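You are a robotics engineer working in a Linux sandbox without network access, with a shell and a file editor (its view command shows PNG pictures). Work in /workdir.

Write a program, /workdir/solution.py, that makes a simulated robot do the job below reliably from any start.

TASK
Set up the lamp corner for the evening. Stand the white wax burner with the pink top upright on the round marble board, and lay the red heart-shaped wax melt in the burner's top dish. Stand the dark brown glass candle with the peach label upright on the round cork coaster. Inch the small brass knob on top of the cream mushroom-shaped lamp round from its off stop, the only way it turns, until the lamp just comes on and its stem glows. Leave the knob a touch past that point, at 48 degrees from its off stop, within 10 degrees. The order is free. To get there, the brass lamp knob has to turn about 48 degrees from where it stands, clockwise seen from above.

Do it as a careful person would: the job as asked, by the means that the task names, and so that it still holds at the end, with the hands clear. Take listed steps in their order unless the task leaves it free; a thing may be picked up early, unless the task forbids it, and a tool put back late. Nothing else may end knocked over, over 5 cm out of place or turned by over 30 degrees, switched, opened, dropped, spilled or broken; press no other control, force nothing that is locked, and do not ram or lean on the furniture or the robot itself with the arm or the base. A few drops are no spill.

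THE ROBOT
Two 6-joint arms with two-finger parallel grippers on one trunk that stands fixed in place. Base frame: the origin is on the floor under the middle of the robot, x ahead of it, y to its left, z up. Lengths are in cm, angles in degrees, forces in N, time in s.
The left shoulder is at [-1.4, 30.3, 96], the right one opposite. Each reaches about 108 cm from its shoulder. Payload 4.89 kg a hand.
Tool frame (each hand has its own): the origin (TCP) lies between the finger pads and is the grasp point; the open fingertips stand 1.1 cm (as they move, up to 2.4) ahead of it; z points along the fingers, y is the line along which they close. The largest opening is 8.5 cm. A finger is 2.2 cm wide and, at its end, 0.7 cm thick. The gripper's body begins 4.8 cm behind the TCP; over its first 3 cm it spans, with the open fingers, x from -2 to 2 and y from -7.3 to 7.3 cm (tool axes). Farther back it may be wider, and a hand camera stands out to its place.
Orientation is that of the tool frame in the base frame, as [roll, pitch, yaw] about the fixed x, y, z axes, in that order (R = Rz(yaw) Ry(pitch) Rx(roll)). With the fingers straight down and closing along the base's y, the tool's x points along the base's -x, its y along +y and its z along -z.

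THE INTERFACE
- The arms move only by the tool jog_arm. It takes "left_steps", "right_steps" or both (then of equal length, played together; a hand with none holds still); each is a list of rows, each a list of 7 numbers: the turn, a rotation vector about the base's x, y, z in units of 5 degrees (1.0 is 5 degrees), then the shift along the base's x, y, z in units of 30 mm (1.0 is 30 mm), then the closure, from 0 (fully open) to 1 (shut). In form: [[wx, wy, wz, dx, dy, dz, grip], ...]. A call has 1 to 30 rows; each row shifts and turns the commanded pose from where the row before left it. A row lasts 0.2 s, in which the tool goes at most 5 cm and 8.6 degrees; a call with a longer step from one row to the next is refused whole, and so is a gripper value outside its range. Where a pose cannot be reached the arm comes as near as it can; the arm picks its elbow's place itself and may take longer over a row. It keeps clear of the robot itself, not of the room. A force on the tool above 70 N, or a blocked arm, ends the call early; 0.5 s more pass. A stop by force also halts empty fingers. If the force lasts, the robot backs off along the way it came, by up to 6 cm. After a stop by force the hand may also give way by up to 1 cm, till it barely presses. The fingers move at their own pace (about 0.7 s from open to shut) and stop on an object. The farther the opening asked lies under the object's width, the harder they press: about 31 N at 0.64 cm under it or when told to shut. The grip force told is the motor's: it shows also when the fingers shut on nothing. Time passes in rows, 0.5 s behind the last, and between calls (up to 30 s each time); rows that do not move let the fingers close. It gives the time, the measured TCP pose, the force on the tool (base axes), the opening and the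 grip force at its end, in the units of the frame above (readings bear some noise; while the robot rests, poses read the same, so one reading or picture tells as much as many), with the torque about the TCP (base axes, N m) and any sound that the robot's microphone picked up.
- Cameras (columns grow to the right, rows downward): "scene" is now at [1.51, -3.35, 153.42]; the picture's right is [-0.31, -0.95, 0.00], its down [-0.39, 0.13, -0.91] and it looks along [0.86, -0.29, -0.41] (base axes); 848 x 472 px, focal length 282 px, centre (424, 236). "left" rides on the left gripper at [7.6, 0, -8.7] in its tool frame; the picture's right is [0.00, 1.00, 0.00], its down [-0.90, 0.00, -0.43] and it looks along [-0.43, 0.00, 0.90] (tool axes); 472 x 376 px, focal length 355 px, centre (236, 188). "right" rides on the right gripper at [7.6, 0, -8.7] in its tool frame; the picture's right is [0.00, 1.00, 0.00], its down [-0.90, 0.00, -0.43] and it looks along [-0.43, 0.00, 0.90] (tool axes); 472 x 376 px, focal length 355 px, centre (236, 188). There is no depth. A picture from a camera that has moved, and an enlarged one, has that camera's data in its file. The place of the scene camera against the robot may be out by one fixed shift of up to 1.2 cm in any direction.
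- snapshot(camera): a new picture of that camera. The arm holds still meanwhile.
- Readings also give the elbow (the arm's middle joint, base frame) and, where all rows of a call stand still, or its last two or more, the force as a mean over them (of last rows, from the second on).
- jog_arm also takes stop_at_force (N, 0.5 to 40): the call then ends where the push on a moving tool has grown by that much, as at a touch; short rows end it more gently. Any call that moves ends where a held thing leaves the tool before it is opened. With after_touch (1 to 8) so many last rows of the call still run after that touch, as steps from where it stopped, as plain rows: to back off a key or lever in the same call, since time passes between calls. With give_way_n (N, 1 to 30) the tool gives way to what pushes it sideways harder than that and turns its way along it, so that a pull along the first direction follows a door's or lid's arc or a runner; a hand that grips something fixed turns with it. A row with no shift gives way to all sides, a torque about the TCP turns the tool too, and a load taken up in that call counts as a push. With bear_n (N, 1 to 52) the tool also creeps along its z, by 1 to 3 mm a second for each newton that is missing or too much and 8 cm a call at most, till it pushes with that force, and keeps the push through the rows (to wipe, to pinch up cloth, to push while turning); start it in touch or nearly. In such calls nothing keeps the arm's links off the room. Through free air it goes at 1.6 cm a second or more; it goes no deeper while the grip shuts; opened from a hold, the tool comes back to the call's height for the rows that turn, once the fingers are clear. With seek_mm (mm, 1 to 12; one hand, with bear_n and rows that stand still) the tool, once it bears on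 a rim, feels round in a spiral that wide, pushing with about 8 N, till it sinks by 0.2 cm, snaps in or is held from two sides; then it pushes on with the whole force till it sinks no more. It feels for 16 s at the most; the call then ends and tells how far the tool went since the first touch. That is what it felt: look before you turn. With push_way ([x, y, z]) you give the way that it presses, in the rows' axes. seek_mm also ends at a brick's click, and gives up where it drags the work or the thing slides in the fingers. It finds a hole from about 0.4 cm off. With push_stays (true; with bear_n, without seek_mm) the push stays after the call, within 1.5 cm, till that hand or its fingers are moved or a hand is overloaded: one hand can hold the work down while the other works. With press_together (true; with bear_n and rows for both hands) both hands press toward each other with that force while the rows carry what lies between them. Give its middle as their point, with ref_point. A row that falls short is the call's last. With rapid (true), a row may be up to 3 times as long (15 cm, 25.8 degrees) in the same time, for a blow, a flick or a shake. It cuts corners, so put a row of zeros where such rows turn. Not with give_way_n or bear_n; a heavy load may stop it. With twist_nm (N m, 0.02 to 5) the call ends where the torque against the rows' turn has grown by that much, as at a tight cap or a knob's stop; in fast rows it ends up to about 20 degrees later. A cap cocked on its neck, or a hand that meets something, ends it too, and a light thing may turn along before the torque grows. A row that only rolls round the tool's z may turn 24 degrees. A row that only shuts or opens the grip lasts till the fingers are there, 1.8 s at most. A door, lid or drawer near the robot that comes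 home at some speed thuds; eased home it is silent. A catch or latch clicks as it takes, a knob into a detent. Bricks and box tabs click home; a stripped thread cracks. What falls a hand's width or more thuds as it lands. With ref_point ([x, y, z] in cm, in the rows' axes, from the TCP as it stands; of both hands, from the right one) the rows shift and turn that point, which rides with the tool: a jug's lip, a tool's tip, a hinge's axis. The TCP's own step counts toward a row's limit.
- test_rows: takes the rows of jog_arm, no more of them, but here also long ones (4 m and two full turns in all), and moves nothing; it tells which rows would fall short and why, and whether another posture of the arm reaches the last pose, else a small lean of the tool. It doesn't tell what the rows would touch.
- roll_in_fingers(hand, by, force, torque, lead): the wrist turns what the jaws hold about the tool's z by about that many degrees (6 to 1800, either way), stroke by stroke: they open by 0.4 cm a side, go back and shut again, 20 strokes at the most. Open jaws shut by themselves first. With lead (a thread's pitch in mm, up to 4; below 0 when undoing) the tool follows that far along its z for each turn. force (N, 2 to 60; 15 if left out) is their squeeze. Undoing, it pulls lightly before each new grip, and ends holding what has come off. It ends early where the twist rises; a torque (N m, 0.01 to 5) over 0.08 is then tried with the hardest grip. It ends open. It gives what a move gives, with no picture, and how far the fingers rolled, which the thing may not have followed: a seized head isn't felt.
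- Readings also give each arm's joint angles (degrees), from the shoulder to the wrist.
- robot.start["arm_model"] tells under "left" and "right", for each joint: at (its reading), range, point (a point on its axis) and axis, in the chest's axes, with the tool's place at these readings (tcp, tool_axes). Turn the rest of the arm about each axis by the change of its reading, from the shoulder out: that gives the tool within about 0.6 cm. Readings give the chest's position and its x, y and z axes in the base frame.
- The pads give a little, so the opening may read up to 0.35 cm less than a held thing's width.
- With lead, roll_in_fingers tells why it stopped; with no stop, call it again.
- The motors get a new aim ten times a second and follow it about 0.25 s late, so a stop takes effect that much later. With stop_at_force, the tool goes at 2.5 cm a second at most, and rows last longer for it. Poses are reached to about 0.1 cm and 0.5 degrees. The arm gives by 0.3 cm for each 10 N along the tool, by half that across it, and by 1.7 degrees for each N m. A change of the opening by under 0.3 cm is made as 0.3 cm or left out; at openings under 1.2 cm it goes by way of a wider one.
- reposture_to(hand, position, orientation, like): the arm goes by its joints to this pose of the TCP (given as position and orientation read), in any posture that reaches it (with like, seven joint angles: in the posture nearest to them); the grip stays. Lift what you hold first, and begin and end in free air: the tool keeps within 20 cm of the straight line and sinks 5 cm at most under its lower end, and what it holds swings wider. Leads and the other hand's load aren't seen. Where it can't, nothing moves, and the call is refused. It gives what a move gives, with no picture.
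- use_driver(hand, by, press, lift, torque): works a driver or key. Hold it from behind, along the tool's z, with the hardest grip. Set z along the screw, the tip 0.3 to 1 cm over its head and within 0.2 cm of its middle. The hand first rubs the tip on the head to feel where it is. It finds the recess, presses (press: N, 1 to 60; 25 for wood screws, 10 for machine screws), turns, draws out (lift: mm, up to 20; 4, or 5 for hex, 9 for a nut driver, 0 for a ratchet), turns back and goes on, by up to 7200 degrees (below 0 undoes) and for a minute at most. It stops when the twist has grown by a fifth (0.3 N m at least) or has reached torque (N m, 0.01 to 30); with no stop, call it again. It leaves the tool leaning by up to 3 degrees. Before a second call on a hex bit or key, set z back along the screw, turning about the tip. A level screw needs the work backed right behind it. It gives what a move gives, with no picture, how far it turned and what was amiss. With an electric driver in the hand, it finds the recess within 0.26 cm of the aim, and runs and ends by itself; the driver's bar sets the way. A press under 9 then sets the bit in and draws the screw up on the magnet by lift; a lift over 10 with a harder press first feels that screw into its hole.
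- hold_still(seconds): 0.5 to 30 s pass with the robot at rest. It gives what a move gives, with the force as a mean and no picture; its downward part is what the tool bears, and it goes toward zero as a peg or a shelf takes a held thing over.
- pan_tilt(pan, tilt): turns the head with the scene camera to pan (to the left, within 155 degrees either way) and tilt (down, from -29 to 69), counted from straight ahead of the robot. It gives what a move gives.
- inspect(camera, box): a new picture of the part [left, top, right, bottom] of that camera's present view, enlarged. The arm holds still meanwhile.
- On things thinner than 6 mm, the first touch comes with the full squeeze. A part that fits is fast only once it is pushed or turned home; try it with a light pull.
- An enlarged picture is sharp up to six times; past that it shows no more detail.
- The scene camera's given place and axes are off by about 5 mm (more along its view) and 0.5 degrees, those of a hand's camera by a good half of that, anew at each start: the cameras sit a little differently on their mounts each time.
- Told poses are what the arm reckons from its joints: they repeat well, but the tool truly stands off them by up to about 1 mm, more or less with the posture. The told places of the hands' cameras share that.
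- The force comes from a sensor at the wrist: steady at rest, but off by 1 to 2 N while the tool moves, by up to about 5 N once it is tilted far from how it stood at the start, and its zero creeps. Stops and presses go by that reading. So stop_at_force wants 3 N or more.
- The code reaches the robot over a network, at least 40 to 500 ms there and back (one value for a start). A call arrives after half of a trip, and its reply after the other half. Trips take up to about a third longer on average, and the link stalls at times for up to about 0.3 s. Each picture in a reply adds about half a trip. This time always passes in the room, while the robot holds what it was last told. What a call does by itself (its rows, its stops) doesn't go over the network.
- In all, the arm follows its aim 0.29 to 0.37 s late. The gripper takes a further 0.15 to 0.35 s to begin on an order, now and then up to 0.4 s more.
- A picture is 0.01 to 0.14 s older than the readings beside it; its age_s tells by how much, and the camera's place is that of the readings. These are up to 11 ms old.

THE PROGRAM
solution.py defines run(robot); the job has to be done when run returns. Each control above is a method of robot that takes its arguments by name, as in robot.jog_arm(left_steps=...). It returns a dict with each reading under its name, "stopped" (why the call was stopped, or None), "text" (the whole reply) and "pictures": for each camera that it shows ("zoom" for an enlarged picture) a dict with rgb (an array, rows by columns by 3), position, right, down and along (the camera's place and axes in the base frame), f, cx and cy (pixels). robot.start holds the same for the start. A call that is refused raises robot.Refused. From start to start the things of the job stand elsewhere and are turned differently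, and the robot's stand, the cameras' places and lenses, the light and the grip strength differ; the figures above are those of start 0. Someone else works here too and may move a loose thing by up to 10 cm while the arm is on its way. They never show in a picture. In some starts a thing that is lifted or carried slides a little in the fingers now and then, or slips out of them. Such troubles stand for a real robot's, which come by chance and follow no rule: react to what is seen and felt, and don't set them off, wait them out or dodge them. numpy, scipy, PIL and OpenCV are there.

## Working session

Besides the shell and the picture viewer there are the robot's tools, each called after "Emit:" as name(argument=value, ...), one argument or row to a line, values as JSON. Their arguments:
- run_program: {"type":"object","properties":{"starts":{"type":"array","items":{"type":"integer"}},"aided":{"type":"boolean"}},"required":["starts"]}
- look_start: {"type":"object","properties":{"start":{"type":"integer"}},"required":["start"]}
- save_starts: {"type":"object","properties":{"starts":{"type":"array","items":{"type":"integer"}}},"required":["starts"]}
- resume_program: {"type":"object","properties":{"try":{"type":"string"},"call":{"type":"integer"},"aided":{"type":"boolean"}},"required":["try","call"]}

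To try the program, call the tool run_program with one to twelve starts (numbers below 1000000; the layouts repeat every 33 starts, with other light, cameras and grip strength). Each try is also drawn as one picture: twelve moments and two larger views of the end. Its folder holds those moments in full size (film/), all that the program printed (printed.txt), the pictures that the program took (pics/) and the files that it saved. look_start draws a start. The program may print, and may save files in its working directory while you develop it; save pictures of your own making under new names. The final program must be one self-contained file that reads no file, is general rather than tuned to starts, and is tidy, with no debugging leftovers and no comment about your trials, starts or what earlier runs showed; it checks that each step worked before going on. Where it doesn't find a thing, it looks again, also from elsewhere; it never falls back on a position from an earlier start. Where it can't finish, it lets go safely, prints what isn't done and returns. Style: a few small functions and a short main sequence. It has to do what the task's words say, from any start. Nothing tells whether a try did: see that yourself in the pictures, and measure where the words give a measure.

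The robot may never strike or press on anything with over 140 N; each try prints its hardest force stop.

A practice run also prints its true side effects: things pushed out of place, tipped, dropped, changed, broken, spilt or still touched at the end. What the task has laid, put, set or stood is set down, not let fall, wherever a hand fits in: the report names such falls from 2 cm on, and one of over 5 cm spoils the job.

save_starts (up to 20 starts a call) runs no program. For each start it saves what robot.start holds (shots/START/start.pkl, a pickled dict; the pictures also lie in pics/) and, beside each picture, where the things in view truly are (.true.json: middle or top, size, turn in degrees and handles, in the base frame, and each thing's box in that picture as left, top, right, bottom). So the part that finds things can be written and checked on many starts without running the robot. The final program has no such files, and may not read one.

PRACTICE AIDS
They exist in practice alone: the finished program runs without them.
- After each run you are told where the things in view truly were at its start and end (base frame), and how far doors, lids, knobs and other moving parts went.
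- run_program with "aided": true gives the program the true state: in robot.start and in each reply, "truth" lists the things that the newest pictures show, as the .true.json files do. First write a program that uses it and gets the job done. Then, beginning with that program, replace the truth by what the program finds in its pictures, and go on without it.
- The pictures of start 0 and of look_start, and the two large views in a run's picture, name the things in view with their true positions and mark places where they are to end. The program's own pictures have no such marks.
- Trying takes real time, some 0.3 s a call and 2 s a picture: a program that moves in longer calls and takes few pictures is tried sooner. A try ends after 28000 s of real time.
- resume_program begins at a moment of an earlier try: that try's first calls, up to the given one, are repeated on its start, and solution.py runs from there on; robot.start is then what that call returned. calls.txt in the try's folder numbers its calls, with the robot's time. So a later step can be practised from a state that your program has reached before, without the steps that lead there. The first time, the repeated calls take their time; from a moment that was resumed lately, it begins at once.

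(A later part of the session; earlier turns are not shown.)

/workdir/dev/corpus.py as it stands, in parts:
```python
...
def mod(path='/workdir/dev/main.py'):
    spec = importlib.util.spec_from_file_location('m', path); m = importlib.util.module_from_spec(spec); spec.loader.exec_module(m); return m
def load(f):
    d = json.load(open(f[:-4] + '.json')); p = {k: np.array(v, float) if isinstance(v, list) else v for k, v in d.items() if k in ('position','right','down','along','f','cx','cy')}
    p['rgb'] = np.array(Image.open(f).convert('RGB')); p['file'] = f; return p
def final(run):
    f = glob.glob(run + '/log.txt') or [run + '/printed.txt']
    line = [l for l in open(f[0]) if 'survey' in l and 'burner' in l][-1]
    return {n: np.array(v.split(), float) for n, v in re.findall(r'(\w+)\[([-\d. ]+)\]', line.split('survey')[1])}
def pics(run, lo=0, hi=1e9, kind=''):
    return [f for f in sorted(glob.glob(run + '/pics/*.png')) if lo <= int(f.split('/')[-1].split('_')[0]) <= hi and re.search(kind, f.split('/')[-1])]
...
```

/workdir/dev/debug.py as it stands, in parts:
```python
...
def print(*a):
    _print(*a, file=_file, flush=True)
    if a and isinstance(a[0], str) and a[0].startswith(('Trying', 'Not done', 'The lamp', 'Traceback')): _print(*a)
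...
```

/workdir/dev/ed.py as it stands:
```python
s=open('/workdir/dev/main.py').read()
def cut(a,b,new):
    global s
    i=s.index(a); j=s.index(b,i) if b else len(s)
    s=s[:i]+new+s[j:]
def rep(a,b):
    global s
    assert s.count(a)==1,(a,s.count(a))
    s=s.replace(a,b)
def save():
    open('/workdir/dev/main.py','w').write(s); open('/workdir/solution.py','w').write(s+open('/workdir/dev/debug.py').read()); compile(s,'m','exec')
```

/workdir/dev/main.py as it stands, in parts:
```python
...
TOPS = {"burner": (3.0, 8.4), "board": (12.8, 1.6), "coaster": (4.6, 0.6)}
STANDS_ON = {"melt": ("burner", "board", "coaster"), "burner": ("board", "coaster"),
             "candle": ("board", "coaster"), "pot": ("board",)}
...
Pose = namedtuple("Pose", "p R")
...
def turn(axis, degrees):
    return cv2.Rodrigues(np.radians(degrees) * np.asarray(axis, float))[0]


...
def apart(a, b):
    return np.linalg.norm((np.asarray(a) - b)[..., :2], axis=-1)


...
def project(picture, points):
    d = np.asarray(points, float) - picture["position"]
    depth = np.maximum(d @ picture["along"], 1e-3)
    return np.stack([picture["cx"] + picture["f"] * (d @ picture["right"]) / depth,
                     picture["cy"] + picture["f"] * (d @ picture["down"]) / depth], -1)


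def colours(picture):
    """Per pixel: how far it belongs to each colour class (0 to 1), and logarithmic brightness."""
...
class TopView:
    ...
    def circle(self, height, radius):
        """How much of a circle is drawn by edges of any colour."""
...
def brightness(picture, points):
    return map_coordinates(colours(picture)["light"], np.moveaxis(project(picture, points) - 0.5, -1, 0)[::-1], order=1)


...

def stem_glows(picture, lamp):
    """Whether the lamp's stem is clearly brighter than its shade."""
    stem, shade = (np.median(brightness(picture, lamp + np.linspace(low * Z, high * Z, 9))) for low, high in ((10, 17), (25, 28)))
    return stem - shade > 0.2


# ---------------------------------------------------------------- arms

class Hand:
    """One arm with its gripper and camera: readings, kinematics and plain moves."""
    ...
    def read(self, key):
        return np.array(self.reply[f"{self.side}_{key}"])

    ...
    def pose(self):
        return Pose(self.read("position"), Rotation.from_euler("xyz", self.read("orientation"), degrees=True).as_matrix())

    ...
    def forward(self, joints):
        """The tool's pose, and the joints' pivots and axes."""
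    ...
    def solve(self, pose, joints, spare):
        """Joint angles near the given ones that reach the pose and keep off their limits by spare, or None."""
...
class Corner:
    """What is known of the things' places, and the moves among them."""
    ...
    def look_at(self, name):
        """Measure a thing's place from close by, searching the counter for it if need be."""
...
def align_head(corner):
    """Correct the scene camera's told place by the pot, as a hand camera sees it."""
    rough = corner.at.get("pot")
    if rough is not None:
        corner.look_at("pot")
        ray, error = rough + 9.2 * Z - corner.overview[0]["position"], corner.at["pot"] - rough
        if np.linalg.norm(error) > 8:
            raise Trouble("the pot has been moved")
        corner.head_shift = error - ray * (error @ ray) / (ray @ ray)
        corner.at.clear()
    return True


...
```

```bash
cd /workdir && head -12 runs/016_start15/log.txt | cut -c1-260; tail -5 runs/016_start15/log.txt | cut -c1-260; cat > my/glow.py <<'E'
import sys; sys.path.insert(0,'dev')
from corpus import *
m=mod()
for run in sorted(glob.glob('runs/01[2346]_start*')):
    at=final(run); out=[]
    zs=pics(run,1,kind='zoom')
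    for f in (zs[5],zs[-1]):
        p=load(f); lamp=at['lamp']
        stem, shade = (np.median(m.brightness(p, lamp + np.linspace(low * m.Z, high * m.Z, 9))) for low, high in ((10, 17), (25, 28)))
        out.append(round(stem-shade,2))
    print(run[5:],at['lamp'],out, zs[-1].split('/')[-1])
E
python3 my/glow.py
```

```text
[7 6.6s] survey pot[ 80.5 -56.1  91. ] mug[88.2 18.7 91. ] burner[ 90.1 -21.2  91. ] coaster[97.8 -3.2 91. ] candle[80.7  2.4 91. ] melt[ 64.1 -14.5  91. ]
  [9] glance right pot [ 77.2 -54.2  91. ] F [-0.4  0.4  0.4] 
[14 19.2s] survey pot[ 77.1 -54.4  91. ] mug[85.2 18.4 91. ] burner[ 86.4 -20.3  91. ] candle[77.5  2.6 91. ] melt[ 61.5 -13.9  91. ]
  [16] glance right  F [-0.6  0.1  0.4] 
  [19] glance left  F [0.2 0.2 0.5] 
  [22] glance right  F [-0.7  0.4  0.2] 
  [24] glance right board [ 73.2 -47.5  91. ] F [-0.1  0.9  0.8] 
  [26] glance right burner [ 89.25 -21.7   91.  ] F [-0.1  0.5 -0.2] 
  [26] PLAN burner right Grip(tilt=10, side=1) 14 -1
  [28] glance right burner [ 89.15 -21.7   91.  ] F [0.6 0.  0.4] 
  [30] glance right burner [ 89.3 -21.8  91. ] F [-0.1  0.3  0.6] 
  [31] feel_down left -0.04 F [-0.1  0.8  0.4]
  [314] glance right lamp [ 99.   -47.35  91.  ] F [-0.2  2.8 -1.2] 
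  knob 46.2
[321 545.6s] survey pot[ 74.5 -52.6  92.6] mug[85.2 18.4 91. ] burner[ 69.6 -43.2  92.6] candle[94.3 -2.7 91.6] melt[ 69.5 -43.1 101. ] coaster[97.  -3.6 91. ] board[ 73.2 -47.5  91. ] lamp[ 99.  -47.3  91. ]
Not done: the lamp lit, with its knob at 48 degrees
cpu 93
012_start127592 [ 99.1 -37.4  91. ] [np.float32(-0.28), np.float32(0.75)] 250_zoom.png
012_start309214 [103.9 -37.3  91. ] [np.float32(-0.32), np.float32(0.76)] 219_zoom.png
012_start510759 [ 99.1 -42.3  91. ] [np.float32(-0.2), np.float32(0.74)] 245_zoom.png
012_start706563 [ 99.  -42.3  91. ] [np.float32(-0.25), np.float32(0.77)] 224_zoom.png
012_start833071 [ 99.2 -42.   91. ] [np.float32(-0.2), np.float32(0.71)] 283_zoom.png
012_start835104 [ 98.9 -42.3  91. ] [np.float32(-0.32), np.float32(0.39)] 219_zoom.png
012_start867612 [104.1 -42.3  91. ] [np.float32(-0.23), np.float32(0.76)] 223_zoom.png
012_start942957 [ 99.2 -47.4  91. ] [np.float32(-0.27), np.float32(0.65)] 233_zoom.png
013_start232667 [ 99.1 -47.3  91. ] [np.float32(-0.24), np.float32(0.62)] 214_zoom.png
013_start238342 [ 99.1 -37.3  91. ] [np.float32(-0.26), np.float32(0.82)] 234_zoom.png
013_start521575 [ 99.  -47.3  91. ] [np.float32(-0.28), np.float32(0.75)] 259_zoom.png
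013_start522160 [ 99.1 -42.3  91. ] [np.float32(-0.32), np.float32(0.65)] 215_zoom.png
013_start536522 [104.  -42.5  91. ] [np.float32(-0.3), np.float32(0.74)] 224_zoom.png
013_start582131 [ 99.1 -37.2  91. ] [np.float32(-0.32), np.float32(0.68)] 216_zoom.png
013_start638289 [ 99.1 -37.3  91. ] [np.float32(-0.39), np.float32(0.74)] 216_zoom.png
013_start668164 [104.2 -42.3  91. ] [np.float32(-0.29), np.float32(0.75)] 234_zoom.png
013_start877741 [ 99.1 -42.3  91. ] [np.float32(-0.29), np.float32(0.63)] 225_zoom.png
013_start957606 [ 99.1 -42.1  91. ] [np.float32(-0.27), np.float32(0.61)] 218_zoom.png
013_start959546 [ 99.2 -42.3  91. ] [np.float32(-0.25), np.float32(0.81)] 219_zoom.png
013_start969146 [ 99.2 -42.2  91. ] [np.float32(-0.28), np.float32(0.72)] 233_zoom.png
014_start131050 [ 99.2 -42.2  91. ] [np.float32(-0.23), np.float32(0.59)] 217_zoom.png
014_start134790 [ 99.1 -42.4  91. ] [np.float32(-0.29), np.float32(0.66)] 224_zoom.png
014_start186323 [ 99.  -42.2  91. ] [np.float32(-0.29), np.float32(0.7)] 220_zoom.png
014_start234315 [ 99.1 -47.2  91. ] [np.float32(-0.28), np.float32(0.41)] 215_zoom.png
014_start361056 [ 99.1 -37.2  91. ] [np.float32(-0.3), np.float32(0.62)] 216_zoom.png
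014_start515908 [ 99.  -42.2  91. ] [np.float32(-0.3), np.float32(0.09)] 232_zoom.png
014_start547441 [104.  -37.3  91. ] [np.float32(-0.35), np.float32(0.69)] 217_zoom.png
014_start586544 [ 99.  -42.2  91. ] [np.float32(-0.27), np.float32(0.66)] 217_zoom.png
014_start696903 [104.2 -42.2  91. ] [np.float32(-0.3), np.float32(0.71)] 231_zoom.png
014_start714093 [ 99.  -42.3  91. ] [np.float32(-0.23), np.float32(0.73)] 219_zoom.png
014_start890486 [ 99.1 -37.2  91. ] [np.float32(0.1), np.float32(0.14)] 219_zoom.png
014_start902286 [ 99.  -42.1  91. ] [np.float32(0.09), np.float32(0.17)] 247_zoom.png
016_start13 [104.  -42.4  91. ] [np.float32(-0.29), np.float32(0.46)] 364_zoom.png
016_start15 [ 99.  -47.3  91. ] [np.float32(-0.25), np.float32(0.73)] 356_zoom.png
```

```bash
cd /workdir/dev && python3 - <<'E'
from ed import *
cut('''def stem_glows(''','''

# ---------------------------------------------------------------- arms''','''def stem_glows(picture, lamp):
    """Whether the lamp's stem is clearly brighter than its shade."""
    def light(low, high, aside=0):
        return np.median(brightness(picture, lamp + aside * Y + np.linspace(low * Z, high * Z, 9)))

    return max(light(10, 17, aside) for aside in (-2.5, 0, 2.5)) - light(25, 28) > 0.25
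''')
rep('''    if rough is not None:
        corner.look_at("pot")''','''    if rough is not None and "board" in corner.at:
        corner.look_at("pot")''')
save()
E
cd .. && cat > my/glow.py <<'E'
import sys; sys.path.insert(0,'dev')
from corpus import *
m=mod()
A=[];B=[]
for run in sorted(glob.glob('runs/01[2346]_start*')):
    at=final(run); out=[]
    zs=pics(run,1,kind='zoom')
    for f in (zs[5],zs[-1]):
        p=load(f); lamp=at['lamp']
        def light(low, high, aside=0): return np.median(m.brightness(p, lamp + aside * m.Y + np.linspace(low * m.Z, high * m.Z, 9)))
        out.append(round(float(max(light(10, 17, aside) for aside in (-2.5, 0, 2.5)) - light(25, 28)),2))
    A.append(out[0]);B.append(out[1])
print(sorted(A));print(sorted(B))
E
python3 my/glow.py
```

```text
[-0.3, -0.28, -0.28, -0.27, -0.25, -0.25, -0.24, -0.23, -0.23, -0.21, -0.2, -0.2, -0.2, -0.19, -0.19, -0.19, -0.19, -0.17, -0.17, -0.17, -0.16, -0.16, -0.16, -0.16, -0.15, -0.12, -0.11, -0.09, -0.08, -0.07, -0.06, 0.0, 0.1, 0.11]
[0.14, 0.17, 0.62, 0.63, 0.68, 0.7, 0.7, 0.7, 0.71, 0.72, 0.72, 0.73, 0.73, 0.73, 0.73, 0.74, 0.74, 0.74, 0.74, 0.74, 0.75, 0.75, 0.75, 0.75, 0.75, 0.75, 0.76, 0.76, 0.76, 0.77, 0.77, 0.78, 0.81, 0.82]
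```

```bash
cd /workdir && cat > my/glow2.py <<'E'
import sys; sys.path.insert(0,'dev')
from corpus import *
import cv2
m=mod(); T=[]
for run in ('014_start890486','014_start902286','014_start515908'):
    run='runs/'+run; at=final(run); p=load(pics(run,1,kind='zoom')[-1]); lamp=at['lamp']; im=p['rgb'].copy()
    for low,high in ((10,17),(25,28)):
        for q in m.project(p,lamp+np.linspace(low*m.Z,high*m.Z,9)): cv2.circle(im,tuple(int(v) for v in q),2,(0,255,0),-1)
    T.append(cv2.resize(im,(420,int(420*im.shape[0]/im.shape[1]))))
h=min(t.shape[0] for t in T); Image.fromarray(np.hstack([t[:h] for t in T])).save('my/z.png')
E
python3 my/glow2.py; head -3 runs/014_start890486/log.txt | cut -c1-200
```

```text
[7 7.4s] survey board[ 69.9 -36.4  91. ] pot[ 74.7 -44.2  92.6] mug[86.  28.5 91. ] burner[ 80.3 -12.1  91. ] coaster[77.6 15.3 91. ] candle[60.5  5.8 91. ] melt[68.6 -4.2 91. ] lamp[ 96.7 -36.5  91. 
  [9] glance right pot [ 76.9  -44.85  92.6 ] F [0.4 1.1 0.2] 
[14 22.2s] survey board[ 71.6 -36.5  91. ] pot[ 77.2 -44.9  92.6] mug[88.  29.2 91. ] burner[ 82.6 -12.   91. ] coaster[79.6 15.8 91. ] candle[62.6  6.2 91. ] melt[70.5 -4.  91. ] lamp[100.3 -37.3  91
```

View /workdir/my/z.png

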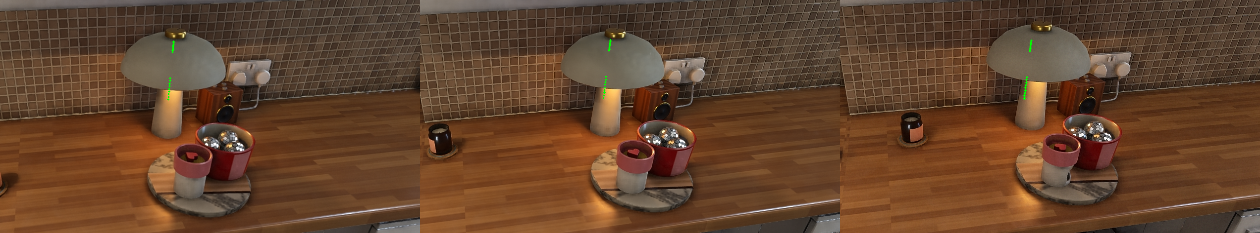

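```bash
cd /workdir && cat > my/glow.py <<'E'
import sys; sys.path.insert(0,'dev')
from corpus import *
m=mod()
data=[]
for run in sorted(glob.glob('runs/01[2346]_start*')):
    at=final(run); zs=pics(run,1,kind='zoom')
    data.append((at['lamp'],[load(f) for f in (zs[5],zs[-1])]))
    for p in data[-1][1]: m.colours(p); p['colours']={'light':p['colours']['light']}
for stem,shade in (((8,13),(20,25)),((9,14),(20,25)),((7,12),(20,25)),((8,13),(22,26)),((8,14),(19,23))):
  A=[];B=[]
  for lamp,ps in data:
    out=[]
    for p in ps:
        def light(low, high, aside=0): return np.median(m.brightness(p, lamp + aside * m.Y + np.linspace(low * m.Z, high * m.Z, 9)))
        out.append(round(float(max(light(*stem, aside) for aside in (-2.5, 0, 2.5)) - light(*shade)),2))
    A.append(out[0]);B.append(out[1])
  print(stem,shade,sorted(A)[-4:],sorted(B)[:4],np.median(A),np.median(B))
E
python3 my/glow.py
```

```text
(8, 13) (20, 25) [-0.09, -0.08, -0.07, -0.06] [0.53, 0.57, 0.59, 0.59] -0.2 0.645
(9, 14) (20, 25) [-0.16, -0.15, -0.14, -0.11] [0.56, 0.62, 0.63, 0.64] -0.275 0.69
(7, 12) (20, 25) [-0.06, -0.04, -0.04, -0.02] [0.5, 0.54, 0.55, 0.55] -0.11499999999999999 0.6
(8, 13) (22, 26) [-0.09, -0.07, -0.05, -0.05] [0.57, 0.59, 0.6, 0.61] -0.18 0.67
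(8, 14) (19, 23) [-0.14, -0.12, -0.11, -0.1] [0.52, 0.59, 0.6, 0.6] -0.265 0.655
```

```bash
cd /workdir/dev && python3 - <<'E'
from ed import *
rep('max(light(10, 17, aside) for aside in (-2.5, 0, 2.5)) - light(25, 28) > 0.25','max(light(9, 14, aside) for aside in (-2.5, 0, 2.5)) - light(20, 25) > 0.25')
save()
E
awk 'length>120 {print FILENAME":"FNR": "length": "$0}' main.py; python3 -m pyflakes main.py 2>&1 | head
```

```text
main.py:185: 123:     return outline / 2 * ramp(v.ring("yellow", 8.4, 1.5, 2.8), 0.03, 0.15) * ramp(v.ring("rosy", 10.5, 3.8, 4.2), 0.3, 0.6)
main.py:311: 122:         return Pose(self.read("position"), Rotation.from_euler("xyz", self.read("orientation"), degrees=True).as_matrix())
main.py:343: 121:         tool = np.array([*pair, *(np.array(pair) * [1, -1, 1, 1]), (0, 0, -7.6, 3), (0, 0, -11.5, 4.2), (0, 0, -16, 4.2),
main.py:572: 131:                 gap = self.clearance(hand, [pose, shifted(pose, rise * Z), hover_pose(pose)], ignore, JAWS[name][0], planning=True)
main.py:587: 127:                     cost_from, start = self.best_heading(hand, name, self.at[name], grip, [name, *under, *rider], 3.5, outline)
main.py:687: 124:     if abs(corner.at[name][2] - corner.top_of(support)[2]) < 0.1 and apart(corner.at[name], corner.at[support]) < tolerance:
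python3.13: No module named pyflakes
```

```bash
cd /workdir && ls -la dev my | cut -c24-120 | head -70
```

```text
t  4096 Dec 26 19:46 .
t  4096 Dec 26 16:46 ..
t  1906 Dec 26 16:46 base.py
t   217 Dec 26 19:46 blind.py
t  2566 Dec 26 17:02 calib.py
t  2386 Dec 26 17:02 calib2.py
t  2223 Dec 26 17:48 corpus.py
t   466 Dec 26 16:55 data.py
t  3145 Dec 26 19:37 debug.py
t  1271 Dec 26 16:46 e1.py
t  3643 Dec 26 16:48 e2.py
t  2102 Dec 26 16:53 e3.py
t   390 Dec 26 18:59 ed.py
t 39203 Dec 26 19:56 main.py
t 35586 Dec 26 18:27 main_v1.py
t  2971 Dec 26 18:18 margins.py
t  4926 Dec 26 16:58 see.py
t   643 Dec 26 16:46 sheet.py
t  2408 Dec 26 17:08 test_see.py
t  1229 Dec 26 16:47 tools.py



t    4096 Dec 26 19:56 .
t    4096 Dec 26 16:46 ..
t     944 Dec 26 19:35 dish.py
t     843 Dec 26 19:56 glow.py
t     584 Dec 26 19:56 glow2.py
t     637 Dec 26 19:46 reach.py
t 2384119 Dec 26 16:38 sc0.png
t 2479266 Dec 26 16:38 sc1.png
t 2275815 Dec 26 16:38 sc2.png
t 2414993 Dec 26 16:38 sc3.png
t 2364251 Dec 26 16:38 sc4.png
t  445900 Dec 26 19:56 z.png
t 2595782 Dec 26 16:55 z2.png
```

```bash
cd /workdir && cat > dev/fake.py <<'E'
import sys,pickle,time,io,contextlib; sys.path.insert(0,'/workdir/dev')
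from corpus import *
from scipy.spatial.transform import Rotation
m=mod(); Z=m.Z
START=pickle.load(open('/workdir/shots/0/start.pkl','rb'))
RAD={'burner':4.3,'candle':3.2,'melt':1.7,'coaster':4.6,'board':12.8,'mug':5,'lamp':5}
def layout(rng):
    b=np.array([rng.choice([73.2,73.2,78.2]),rng.choice([-37.5,-42.5,-47.5]),91.])
    w={'board':b,'pot':b+[3.7,-7.3,1.6],'lamp':b+[26.1,.3,0],'mug':b+[14.6,65.5,0]}
    for n in ('burner','melt','candle','coaster'):
        while True:
            p=np.array([rng.uniform(58,98 if n in('burner','coaster') else 90),rng.uniform(-27,15),91.])
            if all(m.apart(p,w[o])>RAD[n]+RAD[o]+3 for o in w if o!='pot') and m.apart(p,w['lamp'])>21: w[n]=p; break
    return w
class Refused(Exception): pass
class Fake:
    Refused=Refused
    def __init__(s,seed):
        s.rng=np.random.default_rng(seed); s.w=layout(s.rng); s.w0={k:v.copy() for k,v in s.w.items()}; s.start=START; s.state=dict(START); s.held={}; s.knob=0; s.n=0
        s.k={side:m.Hand(s,side) for side in ('left','right')}; s.moved=s.rng.random()<0.4; s.slip=s.rng.random()<0.4; s.mingap=99; s.note=[]
    def pan_tilt(s,**k): pass
    def floor(s,n,p):
        for t in m.STANDS_ON[n]:
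            if m.apart(p,s.w[t])<m.TOPS[t][0]: return s.w[t][2]+m.TOPS[t][1]
        return 91.
    def jog_arm(s,left_steps=None,right_steps=None,stop_at_force=None,twist_nm=None):
        side='left' if left_steps else 'right'; rows=np.array(left_steps or right_steps); h=s.k[side]; h.reply=s.state; p,R=h.pose; s.n+=1
        assert len(rows)<=30 and np.linalg.norm(rows[:,:3],axis=1).max()*5<=8.6 and np.linalg.norm(rows[:,3:6],axis=1).max()*3<=5
        j=h.read('joint angles'); stopped=None; op=s.state[side+'_opening']
        for r in rows:
            R=m.turn(r[:3],5)@R; p=p+3*r[3:6]
            q=h.solve(m.Pose(p,R),j[h.moving],0*m.MOVE_SPARE)
            if q is None: s.note.append('UNREACHABLE'); q=j[h.moving]
            j[h.moving]=q
            want=(1-r[6])*8.5
            if side in s.held:
                n,off=s.held[side]
                if want>op:
                    del s.held[side]; op=want
                    if n!='lamp': s.w[n][2]=s.floor(n,s.w[n])
                elif n=='lamp': s.knob-=5*r[2]
                else:
                    s.w[n]=p+R@off
                    if stop_at_force and s.w[n][2]<s.floor(n,s.w[n]): stopped='touch'; break
                    if s.slip and n!='melt' and s.rng.random()<0.04 and m.apart(s.w[n],s.w['board'])>18 and m.apart(s.w[n],s.w['coaster'])>8:
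                        s.slip=False; del s.held[side]; op=0; s.w[n][2]=91.; s.note.append('slip '+n); stopped='left'; break
            elif want==0 and op>0:
                op=0
                for n,d,o in (('burner',9.5,0.6),('melt',2.5,2.9),('candle',4.5,6.3),('lamp',32,5.7)):
                    if m.apart(p,s.w[n])<(6 if n=='burner' else 2.5) and abs(p[2]-s.w[n][2]-d)<2.5: s.held[side]=(n,(s.w[n]-p)@R); op=o; break
            else: op=want
            if s.moved and side not in s.held and m.apart(p,s.w['candle'])<3 and p[2]<103:
                for _ in range(50):
                    a=s.rng.uniform(0,6.3); c=s.w['candle']+s.rng.uniform(5,10)*np.array([np.cos(a),np.sin(a),0])
                    if c[0]>57 and all(m.apart(c,s.w[o])>3.2+RAD[o]+2 for o in RAD if o!='candle'): s.w['candle']=c; s.note.append('moved'); break
                s.moved=False
        s.state=dict(s.state); s.state.update({side+'_position':p,side+'_orientation':Rotation.from_matrix(R).as_euler('xyz',degrees=True),side+'_joint angles':j,side+'_opening':op,side+'_mean force':[0,0,0],'stopped':stopped})
        return s.state
def picture(h):
    p,R=h.pose
    return dict(position=p+R@[7.6,0,-8.7],right=R[:,1],down=R@[-.9,0,-.43],along=R@[-.43,0,.9],f=355,cx=236,cy=188)
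m.Hand.picture=picture
m.Corner.scene_pictures=lambda c:[None]
def locate(c,name,pictures,radius=None):
    p=c.robot.w[name].copy()
    if pictures[0] is None: return p
    q=m.project(pictures[0],p+{'lamp':32,'burner':9,'candle':6,'pot':9}.get(name,1)*Z)
    return p if 15<q[0]<457 and 15<q[1]<330 and (name not in c.at or m.apart(p,c.at[name])<radius) else None
m.Corner.locate=locate
def outline(picture,place):
    t=np.linspace(0,2*np.pi,80); xy=np.c_[16*np.sin(t)**3,13*np.cos(t)-5*np.cos(2*t)-2*np.cos(3*t)-np.cos(4*t)+2.5,0*t]*0.1
    return place+xy@m.turn(Z,place[0]*1000%360)
m.melt_outline=outline
m.pointer_bearing=lambda p,l:CUR.knob
m.stem_glows=lambda p,l:CUR.knob>40
_plan=m.Corner.plan
def plan(c,n,*a):
    r=_plan(c,n,*a); c.robot.note.append(f'{n[0]}{r[0].side[0]}{r[1].tilt}'); return r
m.Corner.plan=plan
if __name__=='__main__':
  for seed in eval(sys.argv[1]):
    CUR=Fake(seed); out=io.StringIO(); t=time.time()
    with contextlib.redirect_stdout(out): m.run(CUR)
    lines=[l for l in out.getvalue().splitlines() if 'slipped' not in l and 'been moved' not in l and 'is set up' not in l]
    print(seed,round(time.time()-t),' '.join(CUR.note[:8]),'|',sorted(set(lines)),{k:v[:2].round().tolist() for k,v in CUR.w0.items() if k in('board','burner','melt','candle','coaster')} if lines else '',flush=True)
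E
(OMP_NUM_THREADS=1 timeout 550 python3 dev/fake.py "range(0,200,2)" > my/f0.txt 2>&1 &) ; OMP_NUM_THREADS=1 timeout 550 python3 dev/fake.py "range(1,200,2)" > my/f1.txt 2>&1; sleep 5; wc -l my/f?.txt; head -3 my/f0.txt; grep -hv '| \[\] $' my/f0.txt my/f1.txt | cut -c1-420
```

```text
  14 my/f0.txt
  14 my/f1.txt
  28 total
Traceback (most recent call last):
  File "/workdir/dev/fake.py", line 83, in <module>
    with contextlib.redirect_stdout(out): m.run(CUR)
Traceback (most recent call last):
  File "/workdir/dev/fake.py", line 83, in <module>
    with contextlib.redirect_stdout(out): m.run(CUR)
                                          ~~~~~^^^^^
  File "/workdir/dev/main.py", line 782, in run
    attempt(corner, align_head)
    ~~~~~~~^^^^^^^^^^^^^^^^^^^^
  File "/workdir/dev/main.py", line 773, in attempt
    if step(corner):
       ~~~~^^^^^^^^
  File "/workdir/dev/main.py", line 668, in align_head
    ray, error = rough + 9.2 * Z - corner.overview[0]["position"], corner.at["pot"] - rough
                                   ~~~~~~~~~~~~~~~~~~^^^^^^^^^^^^
TypeError: 'NoneType' object is not subscriptable
Traceback (most recent call last):
  File "/workdir/dev/fake.py", line 83, in <module>
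    with contextlib.redirect_stdout(out): m.run(CUR)
                                          ~~~~~^^^^^
  File "/workdir/dev/main.py", line 782, in run
    attempt(corner, align_head)
    ~~~~~~~^^^^^^^^^^^^^^^^^^^^
  File "/workdir/dev/main.py", line 773, in attempt
    if step(corner):
       ~~~~^^^^^^^^
  File "/workdir/dev/main.py", line 668, in align_head
    ray, error = rough + 9.2 * Z - corner.overview[0]["position"], corner.at["pot"] - rough
                                   ~~~~~~~~~~~~~~~~~~^^^^^^^^^^^^
TypeError: 'NoneType' object is not subscriptable
```

```bash
cd /workdir && sed -i "s/m.Corner.scene_pictures=lambda c:\[None\]/m.Corner.scene_pictures=lambda c:[{'position':np.array([0,0,153.])}]/; s/if pictures\[0\] is None: return p/if 'f' not in pictures[0]: return p/" dev/fake.py
(OMP_NUM_THREADS=1 timeout 550 python3 dev/fake.py "range(0,400,2)" > my/f0.txt 2>&1 &) ; OMP_NUM_THREADS=1 timeout 550 python3 dev/fake.py "range(1,400,2)" > my/f1.txt 2>&1; sleep 5; wc -l my/f?.txt; head -3 my/f0.txt; grep -hv '| \[\] $' my/f0.txt my/f1.txt | cut -c1-420 | head -40
```

```text
  194 my/f0.txt
  200 my/f1.txt
  394 total
0 1 br0 mr15 cl20 slip candle cr5 | [] 
2 1 br5 mr0 cr10 moved cr10 | [] 
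4 1 br20 mr0 cr0 | [] 
14 1 br0 slip burner UNREACHABLE UNREACHABLE UNREACHABLE UNREACHABLE | ["Not done: the burner on the board; the melt in the burner's dish; the candle on the coaster; the lamp lit, with its knob at 48 degrees", 'Trying again: the right arm has no clear way'] {'board': [73.0, -48.0], 'burner': [72.0, 3.0], 'melt': [86.0, -0.0], 'candle': [81.0, -7.0], 'coaster': [61.0, 0.0]}
20 1 br0 mr0 cr20 moved UNREACHABLE UNREACHABLE cr10 | ['Trying again: the candle is not where it was seen'] {'board': [78.0, -38.0], 'burner': [79.0, -10.0], 'melt': [60.0, -23.0], 'candle': [90.0, 2.0], 'coaster': [58.0, -13.0]}
26 1 br0 mr10 cr0 moved cr0 | ['Trying again: the candle is not where it was seen'] {'board': [78.0, -42.0], 'burner': [67.0, -24.0], 'melt': [81.0, 7.0], 'candle': [76.0, -0.0], 'coaster': [65.0, -4.0]}
40 1 br0 mr10 cr0 moved cr0 | ['Trying again: the candle is not where it was seen'] {'board': [73.0, -48.0], 'burner': [60.0, 2.0], 'melt': [88.0, -7.0], 'candle': [81.0, -22.0], 'coaster': [60.0, -25.0]}
66 1 br5 mr0 cr20 moved cr10 | ['Trying again: the candle is not where it was seen'] {'board': [78.0, -48.0], 'burner': [86.0, -24.0], 'melt': [78.0, -7.0], 'candle': [87.0, 6.0], 'coaster': [71.0, -21.0]}
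96 2 br15 slip burner br15 mr0 cr0 moved cr5 | ['Trying again: the candle is not where it was seen'] {'board': [78.0, -48.0], 'burner': [87.0, -4.0], 'melt': [74.0, -5.0], 'candle': [80.0, -23.0], 'coaster': [67.0, 7.0]}
100 2 br5 mr0 cl25 moved cl25 | ['Trying again: the candle is not where it was seen'] {'board': [78.0, -48.0], 'burner': [82.0, -15.0], 'melt': [59.0, 14.0], 'candle': [77.0, 6.0], 'coaster': [94.0, 2.0]}
114 3 br0 mr5 cl30 moved cl30 | ['Trying again: the candle is not where it was seen'] {'board': [73.0, -48.0], 'burner': [64.0, -9.0], 'melt': [81.0, -1.0], 'candle': [74.0, 10.0], 'coaster': [98.0, 8.0]}
150 2 bl35 mr0 cl0 moved UNREACHABLE UNREACHABLE cr0 | ['Trying again: the candle is not where it was seen'] {'board': [73.0, -38.0], 'burner': [95.0, 6.0], 'melt': [69.0, 2.0], 'candle': [81.0, 8.0], 'coaster': [62.0, -14.0]}
180 2 br15 mr0 cl25 moved cl25 | ['Trying again: the candle is not where it was seen'] {'board': [73.0, -42.0], 'burner': [85.0, -4.0], 'melt': [65.0, -20.0], 'candle': [75.0, -15.0], 'coaster': [96.0, 9.0]}
202 2 br10 slip burner UNREACHABLE UNREACHABLE UNREACHABLE UNREACHABLE UNREACHABLE UNREACHABLE | ["Not done: the burner on the board; the melt in the burner's dish; the candle on the coaster; the lamp lit, with its knob at 48 degrees", 'Trying again: the right arm has no clear way'] {'board': [73.0, -42.0], 'burner': [76.0, 7.0], 'melt': [80.0, -14.0], 'candle': [72.0, -3.0], 'coaster': [91.0, -18.0]}
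204 2 br25 mr0 cr0 moved UNREACHABLE UNREACHABLE cl0 | ['Trying again: the candle is not where it was seen'] {'board': [78.0, -42.0], 'burner': [90.0, -1.0], 'melt': [65.0, -27.0], 'candle': [67.0, 14.0], 'coaster': [66.0, -5.0]}
210 3 br10 mr0 cr25 moved cr25 | ['Trying again: the candle is not where it was seen'] {'board': [73.0, -48.0], 'burner': [85.0, -10.0], 'melt': [78.0, -26.0], 'candle': [73.0, 7.0], 'coaster': [93.0, 3.0]}
250 3 br15 mr0 cr20 moved cr20 | ['Trying again: the candle is not where it was seen'] {'board': [73.0, -38.0], 'burner': [79.0, 8.0], 'melt': [61.0, -15.0], 'candle': [77.0, -4.0], 'coaster': [86.0, -21.0]}
270 2 br20 mr0 cr10 moved cr10 | ['Trying again: the candle is not where it was seen'] {'board': [73.0, -42.0], 'burner': [92.0, -7.0], 'melt': [67.0, -21.0], 'candle': [64.0, 4.0], 'coaster': [89.0, -20.0]}
284 1 br0 mr5 cl0 moved UNREACHABLE UNREACHABLE cl0 | ['Trying again: the candle is not where it was seen'] {'board': [73.0, -42.0], 'burner': [59.0, -2.0], 'melt': [88.0, -12.0], 'candle': [77.0, 1.0], 'coaster': [80.0, 13.0]}
310 2 br35 mr0 cr0 moved cr0 | ['Trying again: the candle is not where it was seen'] {'board': [73.0, -42.0], 'burner': [96.0, 1.0], 'melt': [80.0, -16.0], 'candle': [66.0, -9.0], 'coaster': [78.0, -3.0]}
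324 2 br10 mr0 cl30 moved cl30 | ['Trying again: the candle is not where it was seen'] {'board': [73.0, -38.0], 'burner': [82.0, -4.0], 'melt': [68.0, -3.0], 'candle': [84.0, 14.0], 'coaster': [97.0, 5.0]}
340 2 br15 mr0 cr25 moved cr25 | ['Trying again: the candle is not where it was seen'] {'board': [73.0, -48.0], 'burner': [81.0, 6.0], 'melt': [59.0, -2.0], 'candle': [74.0, 14.0], 'coaster': [95.0, -4.0]}
384 2 br35 mr10 cr0 moved cr0 | ['Trying again: the candle is not where it was seen'] {'board': [73.0, -42.0], 'burner': [97.0, -0.0], 'melt': [85.0, -3.0], 'candle': [73.0, -19.0], 'coaster': [68.0, 12.0]}
386 2 br5 mr15 cl20 moved cl20 | ['Trying again: the candle is not where it was seen'] {'board': [73.0, -38.0], 'burner': [73.0, 6.0], 'melt': [80.0, 12.0], 'candle': [70.0, -7.0], 'coaster': [92.0, 8.0]}
31 1 br0 mr0 cr0 moved cr0 | ['Trying again: the candle is not where it was seen'] {'board': [73.0, -48.0], 'burner': [61.0, 1.0], 'melt': [73.0, 1.0], 'candle': [59.0, -25.0], 'coaster': [65.0, 14.0]}
91 3 br40 mr0 cr5 moved UNREACHABLE UNREACHABLE cr20 | ['Trying again: the candle is not where it was seen'] {'board': [78.0, -38.0], 'burner': [94.0, 7.0], 'melt': [67.0, 8.0], 'candle': [87.0, -15.0], 'coaster': [77.0, -4.0]}
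127 1 br0 mr10 cl0 moved cl0 | ['Trying again: the candle is not where it was seen'] {'board': [73.0, -38.0], 'burner': [66.0, -14.0], 'melt': [87.0, -14.0], 'candle': [77.0, 13.0], 'coaster': [60.0, 12.0]}
147 2 br25 slip burner br25 mr5 cr0 moved cr0 | ['Trying again: the candle is not where it was seen'] {'board': [73.0, -48.0], 'burner': [89.0, -0.0], 'melt': [76.0, 6.0], 'candle': [67.0, -23.0], 'coaster': [61.0, -3.0]}
215 2 br0 slip burner br0 mr10 cl0 moved cl0 | ['Trying again: the candle is not where it was seen'] {'board': [78.0, -48.0], 'burner': [60.0, 15.0], 'melt': [85.0, -5.0], 'candle': [60.0, -8.0], 'coaster': [81.0, 10.0]}
229 1 br0 slip burner br0 mr0 cr5 moved cr0 | ['Trying again: the candle is not where it was seen'] {'board': [73.0, -48.0], 'burner': [70.0, -1.0], 'melt': [69.0, -10.0], 'candle': [83.0, -7.0], 'coaster': [59.0, 5.0]}
233 2 br15 mr0 cr5 moved cr15 | ['Trying again: the candle is not where it was seen'] {'board': [73.0, -38.0], 'burner': [78.0, 10.0], 'melt': [73.0, -9.0], 'candle': [84.0, -12.0], 'coaster': [59.0, -7.0]}
247 2 br20 mr0 cr5 moved cr5 | ['Trying again: the candle is not where it was seen'] {'board': [73.0, -48.0], 'burner': [88.0, -2.0], 'melt': [76.0, -9.0], 'candle': [69.0, -5.0], 'coaster': [88.0, -27.0]}
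265 1 br0 mr10 cr0 moved cr0 | ['Trying again: the candle is not where it was seen'] {'board': [78.0, -38.0], 'burner': [62.0, 7.0], 'melt': [81.0, 7.0], 'candle': [72.0, -16.0], 'coaster': [65.0, -7.0]}
267 2 br10 mr0 cr20 moved cr20 | ['Trying again: the candle is not where it was seen'] {'board': [73.0, -42.0], 'burner': [73.0, 7.0], 'melt': [59.0, -5.0], 'candle': [82.0, -4.0], 'coaster': [95.0, -15.0]}
319 2 br20 mr0 cl10 moved cl10 | ['Trying again: the candle is not where it was seen'] {'board': [78.0, -38.0], 'burner': [93.0, -15.0], 'melt': [67.0, -12.0], 'candle': [69.0, 1.0], 'coaster': [85.0, 6.0]}
333 2 br25 mr5 cr5 moved cr5 | ['Trying again: the candle is not where it was seen'] {'board': [73.0, -48.0], 'burner': [91.0, -4.0], 'melt': [78.0, 6.0], 'candle': [60.0, -13.0], 'coaster': [85.0, -18.0]}
353 1 br0 mr0 cr5 moved cr20 | ['Trying again: the candle is not where it was seen'] {'board': [73.0, -48.0], 'burner': [60.0, 4.0], 'melt': [61.0, -27.0], 'candle': [87.0, -17.0], 'coaster': [70.0, -16.0]}
377 2 br0 mr10 cl10 moved cl10 | ['Trying again: the candle is not where it was seen'] {'board': [78.0, -38.0], 'burner': [73.0, -17.0], 'melt': [73.0, 14.0], 'candle': [81.0, 4.0], 'coaster': [88.0, 15.0]}
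```

```bash
cd /workdir && grep -h -E "UNREACH|Not done|no clear|no hand" my/f0.txt my/f1.txt | cut -c1-110; cat > my/t.py <<'E'
import sys; sys.path.insert(0,'dev')
import fake; from fake import *
np.set_printoptions(precision=0,suppress=True)
_s=m.Hand.solve
def solve(h,pose,j,spare):
    r=_s(h,pose,j,spare)
    if r is None and not spare.any():
        lim=h.limits.copy(); h.limits=lim*10
        import traceback
        jj=j
        for _ in range(25):
            now,pv,ax=h.forward(jj); e=np.r_[pose.p-now.p,25*m.cv2.Rodrigues(pose.R@now.R.T)[0].ravel()]
            J=np.c_[np.cross(ax,now.p-pv),25*ax].T; jj=jj+np.degrees(np.linalg.solve(J.T@J+.5*np.eye(6),J.T@e))
        h.limits=lim
        print('  fail',h.side,pose.p,jj,round(np.linalg.norm(e),2),[f.name for f in traceback.extract_stack()][3:-3],file=sys.stderr)
    return r
m.Hand.solve=solve
for seed in (14,20,150,202,284):
    fake.CUR=Fake(seed); print(seed,file=sys.stderr)
    with contextlib.redirect_stdout(io.StringIO()): m.run(fake.CUR)
print(fake.CUR.k['right'].limits.T)
E
python3 my/t.py 2>&1 | cut -c1-200 | head -40
```

```text
14 1 br0 slip burner UNREACHABLE UNREACHABLE UNREACHABLE UNREACHABLE | ["Not done: the burner on the board; th
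20 1 br0 mr0 cr20 moved UNREACHABLE UNREACHABLE cr10 | ['Trying again: the candle is not where it was seen'] {
150 2 bl35 mr0 cl0 moved UNREACHABLE UNREACHABLE cr0 | ['Trying again: the candle is not where it was seen'] {
168 1 br0 mr10 cr0 moved UNREACHABLE UNREACHABLE cl5 slip candle | [] 
202 2 br10 slip burner UNREACHABLE UNREACHABLE UNREACHABLE UNREACHABLE UNREACHABLE UNREACHABLE | ["Not done: t
204 2 br25 mr0 cr0 moved UNREACHABLE UNREACHABLE cl0 | ['Trying again: the candle is not where it was seen'] {
220 1 br0 mr5 cr5 moved UNREACHABLE UNREACHABLE UNREACHABLE cl0 | [] 
264 2 br0 mr0 cl10 moved UNREACHABLE UNREACHABLE UNREACHABLE cl20 | [] 
284 1 br0 mr5 cl0 moved UNREACHABLE UNREACHABLE cl0 | ['Trying again: the candle is not where it was seen'] {'
1 1 br25 mr10 cr0 moved UNREACHABLE UNREACHABLE cr0 | [] 
5 1 br20 mr0 cl0 moved UNREACHABLE UNREACHABLE cr5 | [] 
85 3 br0 mr5 cl25 moved UNREACHABLE UNREACHABLE cl55 | [] 
91 3 br40 mr0 cr5 moved UNREACHABLE UNREACHABLE cr20 | ['Trying again: the candle is not where it was seen'] {
123 1 br0 mr0 cr10 moved UNREACHABLE UNREACHABLE cr25 | [] 
143 3 br30 mr5 cr5 moved UNREACHABLE UNREACHABLE UNREACHABLE cr15 | [] 
213 2 br10 mr0 cl5 moved UNREACHABLE UNREACHABLE UNREACHABLE cl15 | [] 
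249 2 br0 slip burner UNREACHABLE UNREACHABLE UNREACHABLE br5 mr0 cr15 | [] 
311 2 br10 mr0 cl0 moved UNREACHABLE UNREACHABLE cl10 | [] 
14
  fail right [ 69.   5. 119.] [ 27.  47.  17.  65.  90. -17.] 0.86 ['recover', 'let_go', 'go', 'follow']
  fail right [ 69.   5. 121.] [ 27.  64. -20.  44.  90. -17.] 2.28 ['recover', 'let_go', 'go', 'follow']
  fail right [ 69.   5. 123.] [ 27.  33.  42.  76.  90. -17.] 3.28 ['recover', 'let_go', 'go', 'follow']
  fail right [ 69.   5. 123.] [ 27.  33.  42.  76.  90. -17.] 3.28 ['recover', 'let_go', 'go', 'follow']
20
  fail right [ 87.   1. 114.] [19. 62.  2. 84. 87. -9.] 0.13 ['recover', 'let_go', 'go', 'follow']
  fail right [ 87.   1. 114.] [19. 62.  2. 84. 87. -9.] 0.13 ['recover', 'let_go', 'go', 'follow']
150
  fail left [ 81.   8. 112.] [ 15.  68. -16.  53.  90.  -9.] 0.8 ['recover', 'let_go', 'go', 'follow']
  fail left [ 81.   8. 112.] [ 15.  68. -16.  53.  90.  -9.] 0.8 ['recover', 'let_go', 'go', 'follow']
202
  fail right [ 82.   3. 111.] [21. 65. -4. 71. 89. -6.] 0.32 ['recover', 'let_go', 'go', 'follow']
  fail right [ 82.   2. 113.] [ 21.  68. -13.  66.  89.  -6.] 0.81 ['recover', 'let_go', 'go', 'follow']
  fail right [ 82.   2. 114.] [ 21.  74. -28.  57.  89.  -6.] 1.4 ['recover', 'let_go', 'go', 'follow']
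  fail right [ 82.   2. 116.] [21. 41. 40. 92. 89. -7.] 1.98 ['recover', 'let_go', 'go', 'follow']
  fail right [ 81.   2. 117.] [ 21.  69. -21.  58.  89.  -7.] 3.06 ['recover', 'let_go', 'go', 'follow']
  fail right [ 81.   2. 117.] [ 21.  69. -21.  58.  89.  -7.] 3.06 ['recover', 'let_go', 'go', 'follow']
284
  fail left [ 77.   1. 112.] [21. 60. -0. 60. 90. -9.] 0.1 ['recover', 'let_go', 'go', 'follow']
  fail left [ 77.   1. 112.] [21. 60. -0. 60. 90. -9.] 0.1 ['recover', 'let_go', 'go', 'follow']
[[-170.  -95.    2.  -66. -170. -175.]
 [ 170.  112.  164.  273.  170.  175.]]
```

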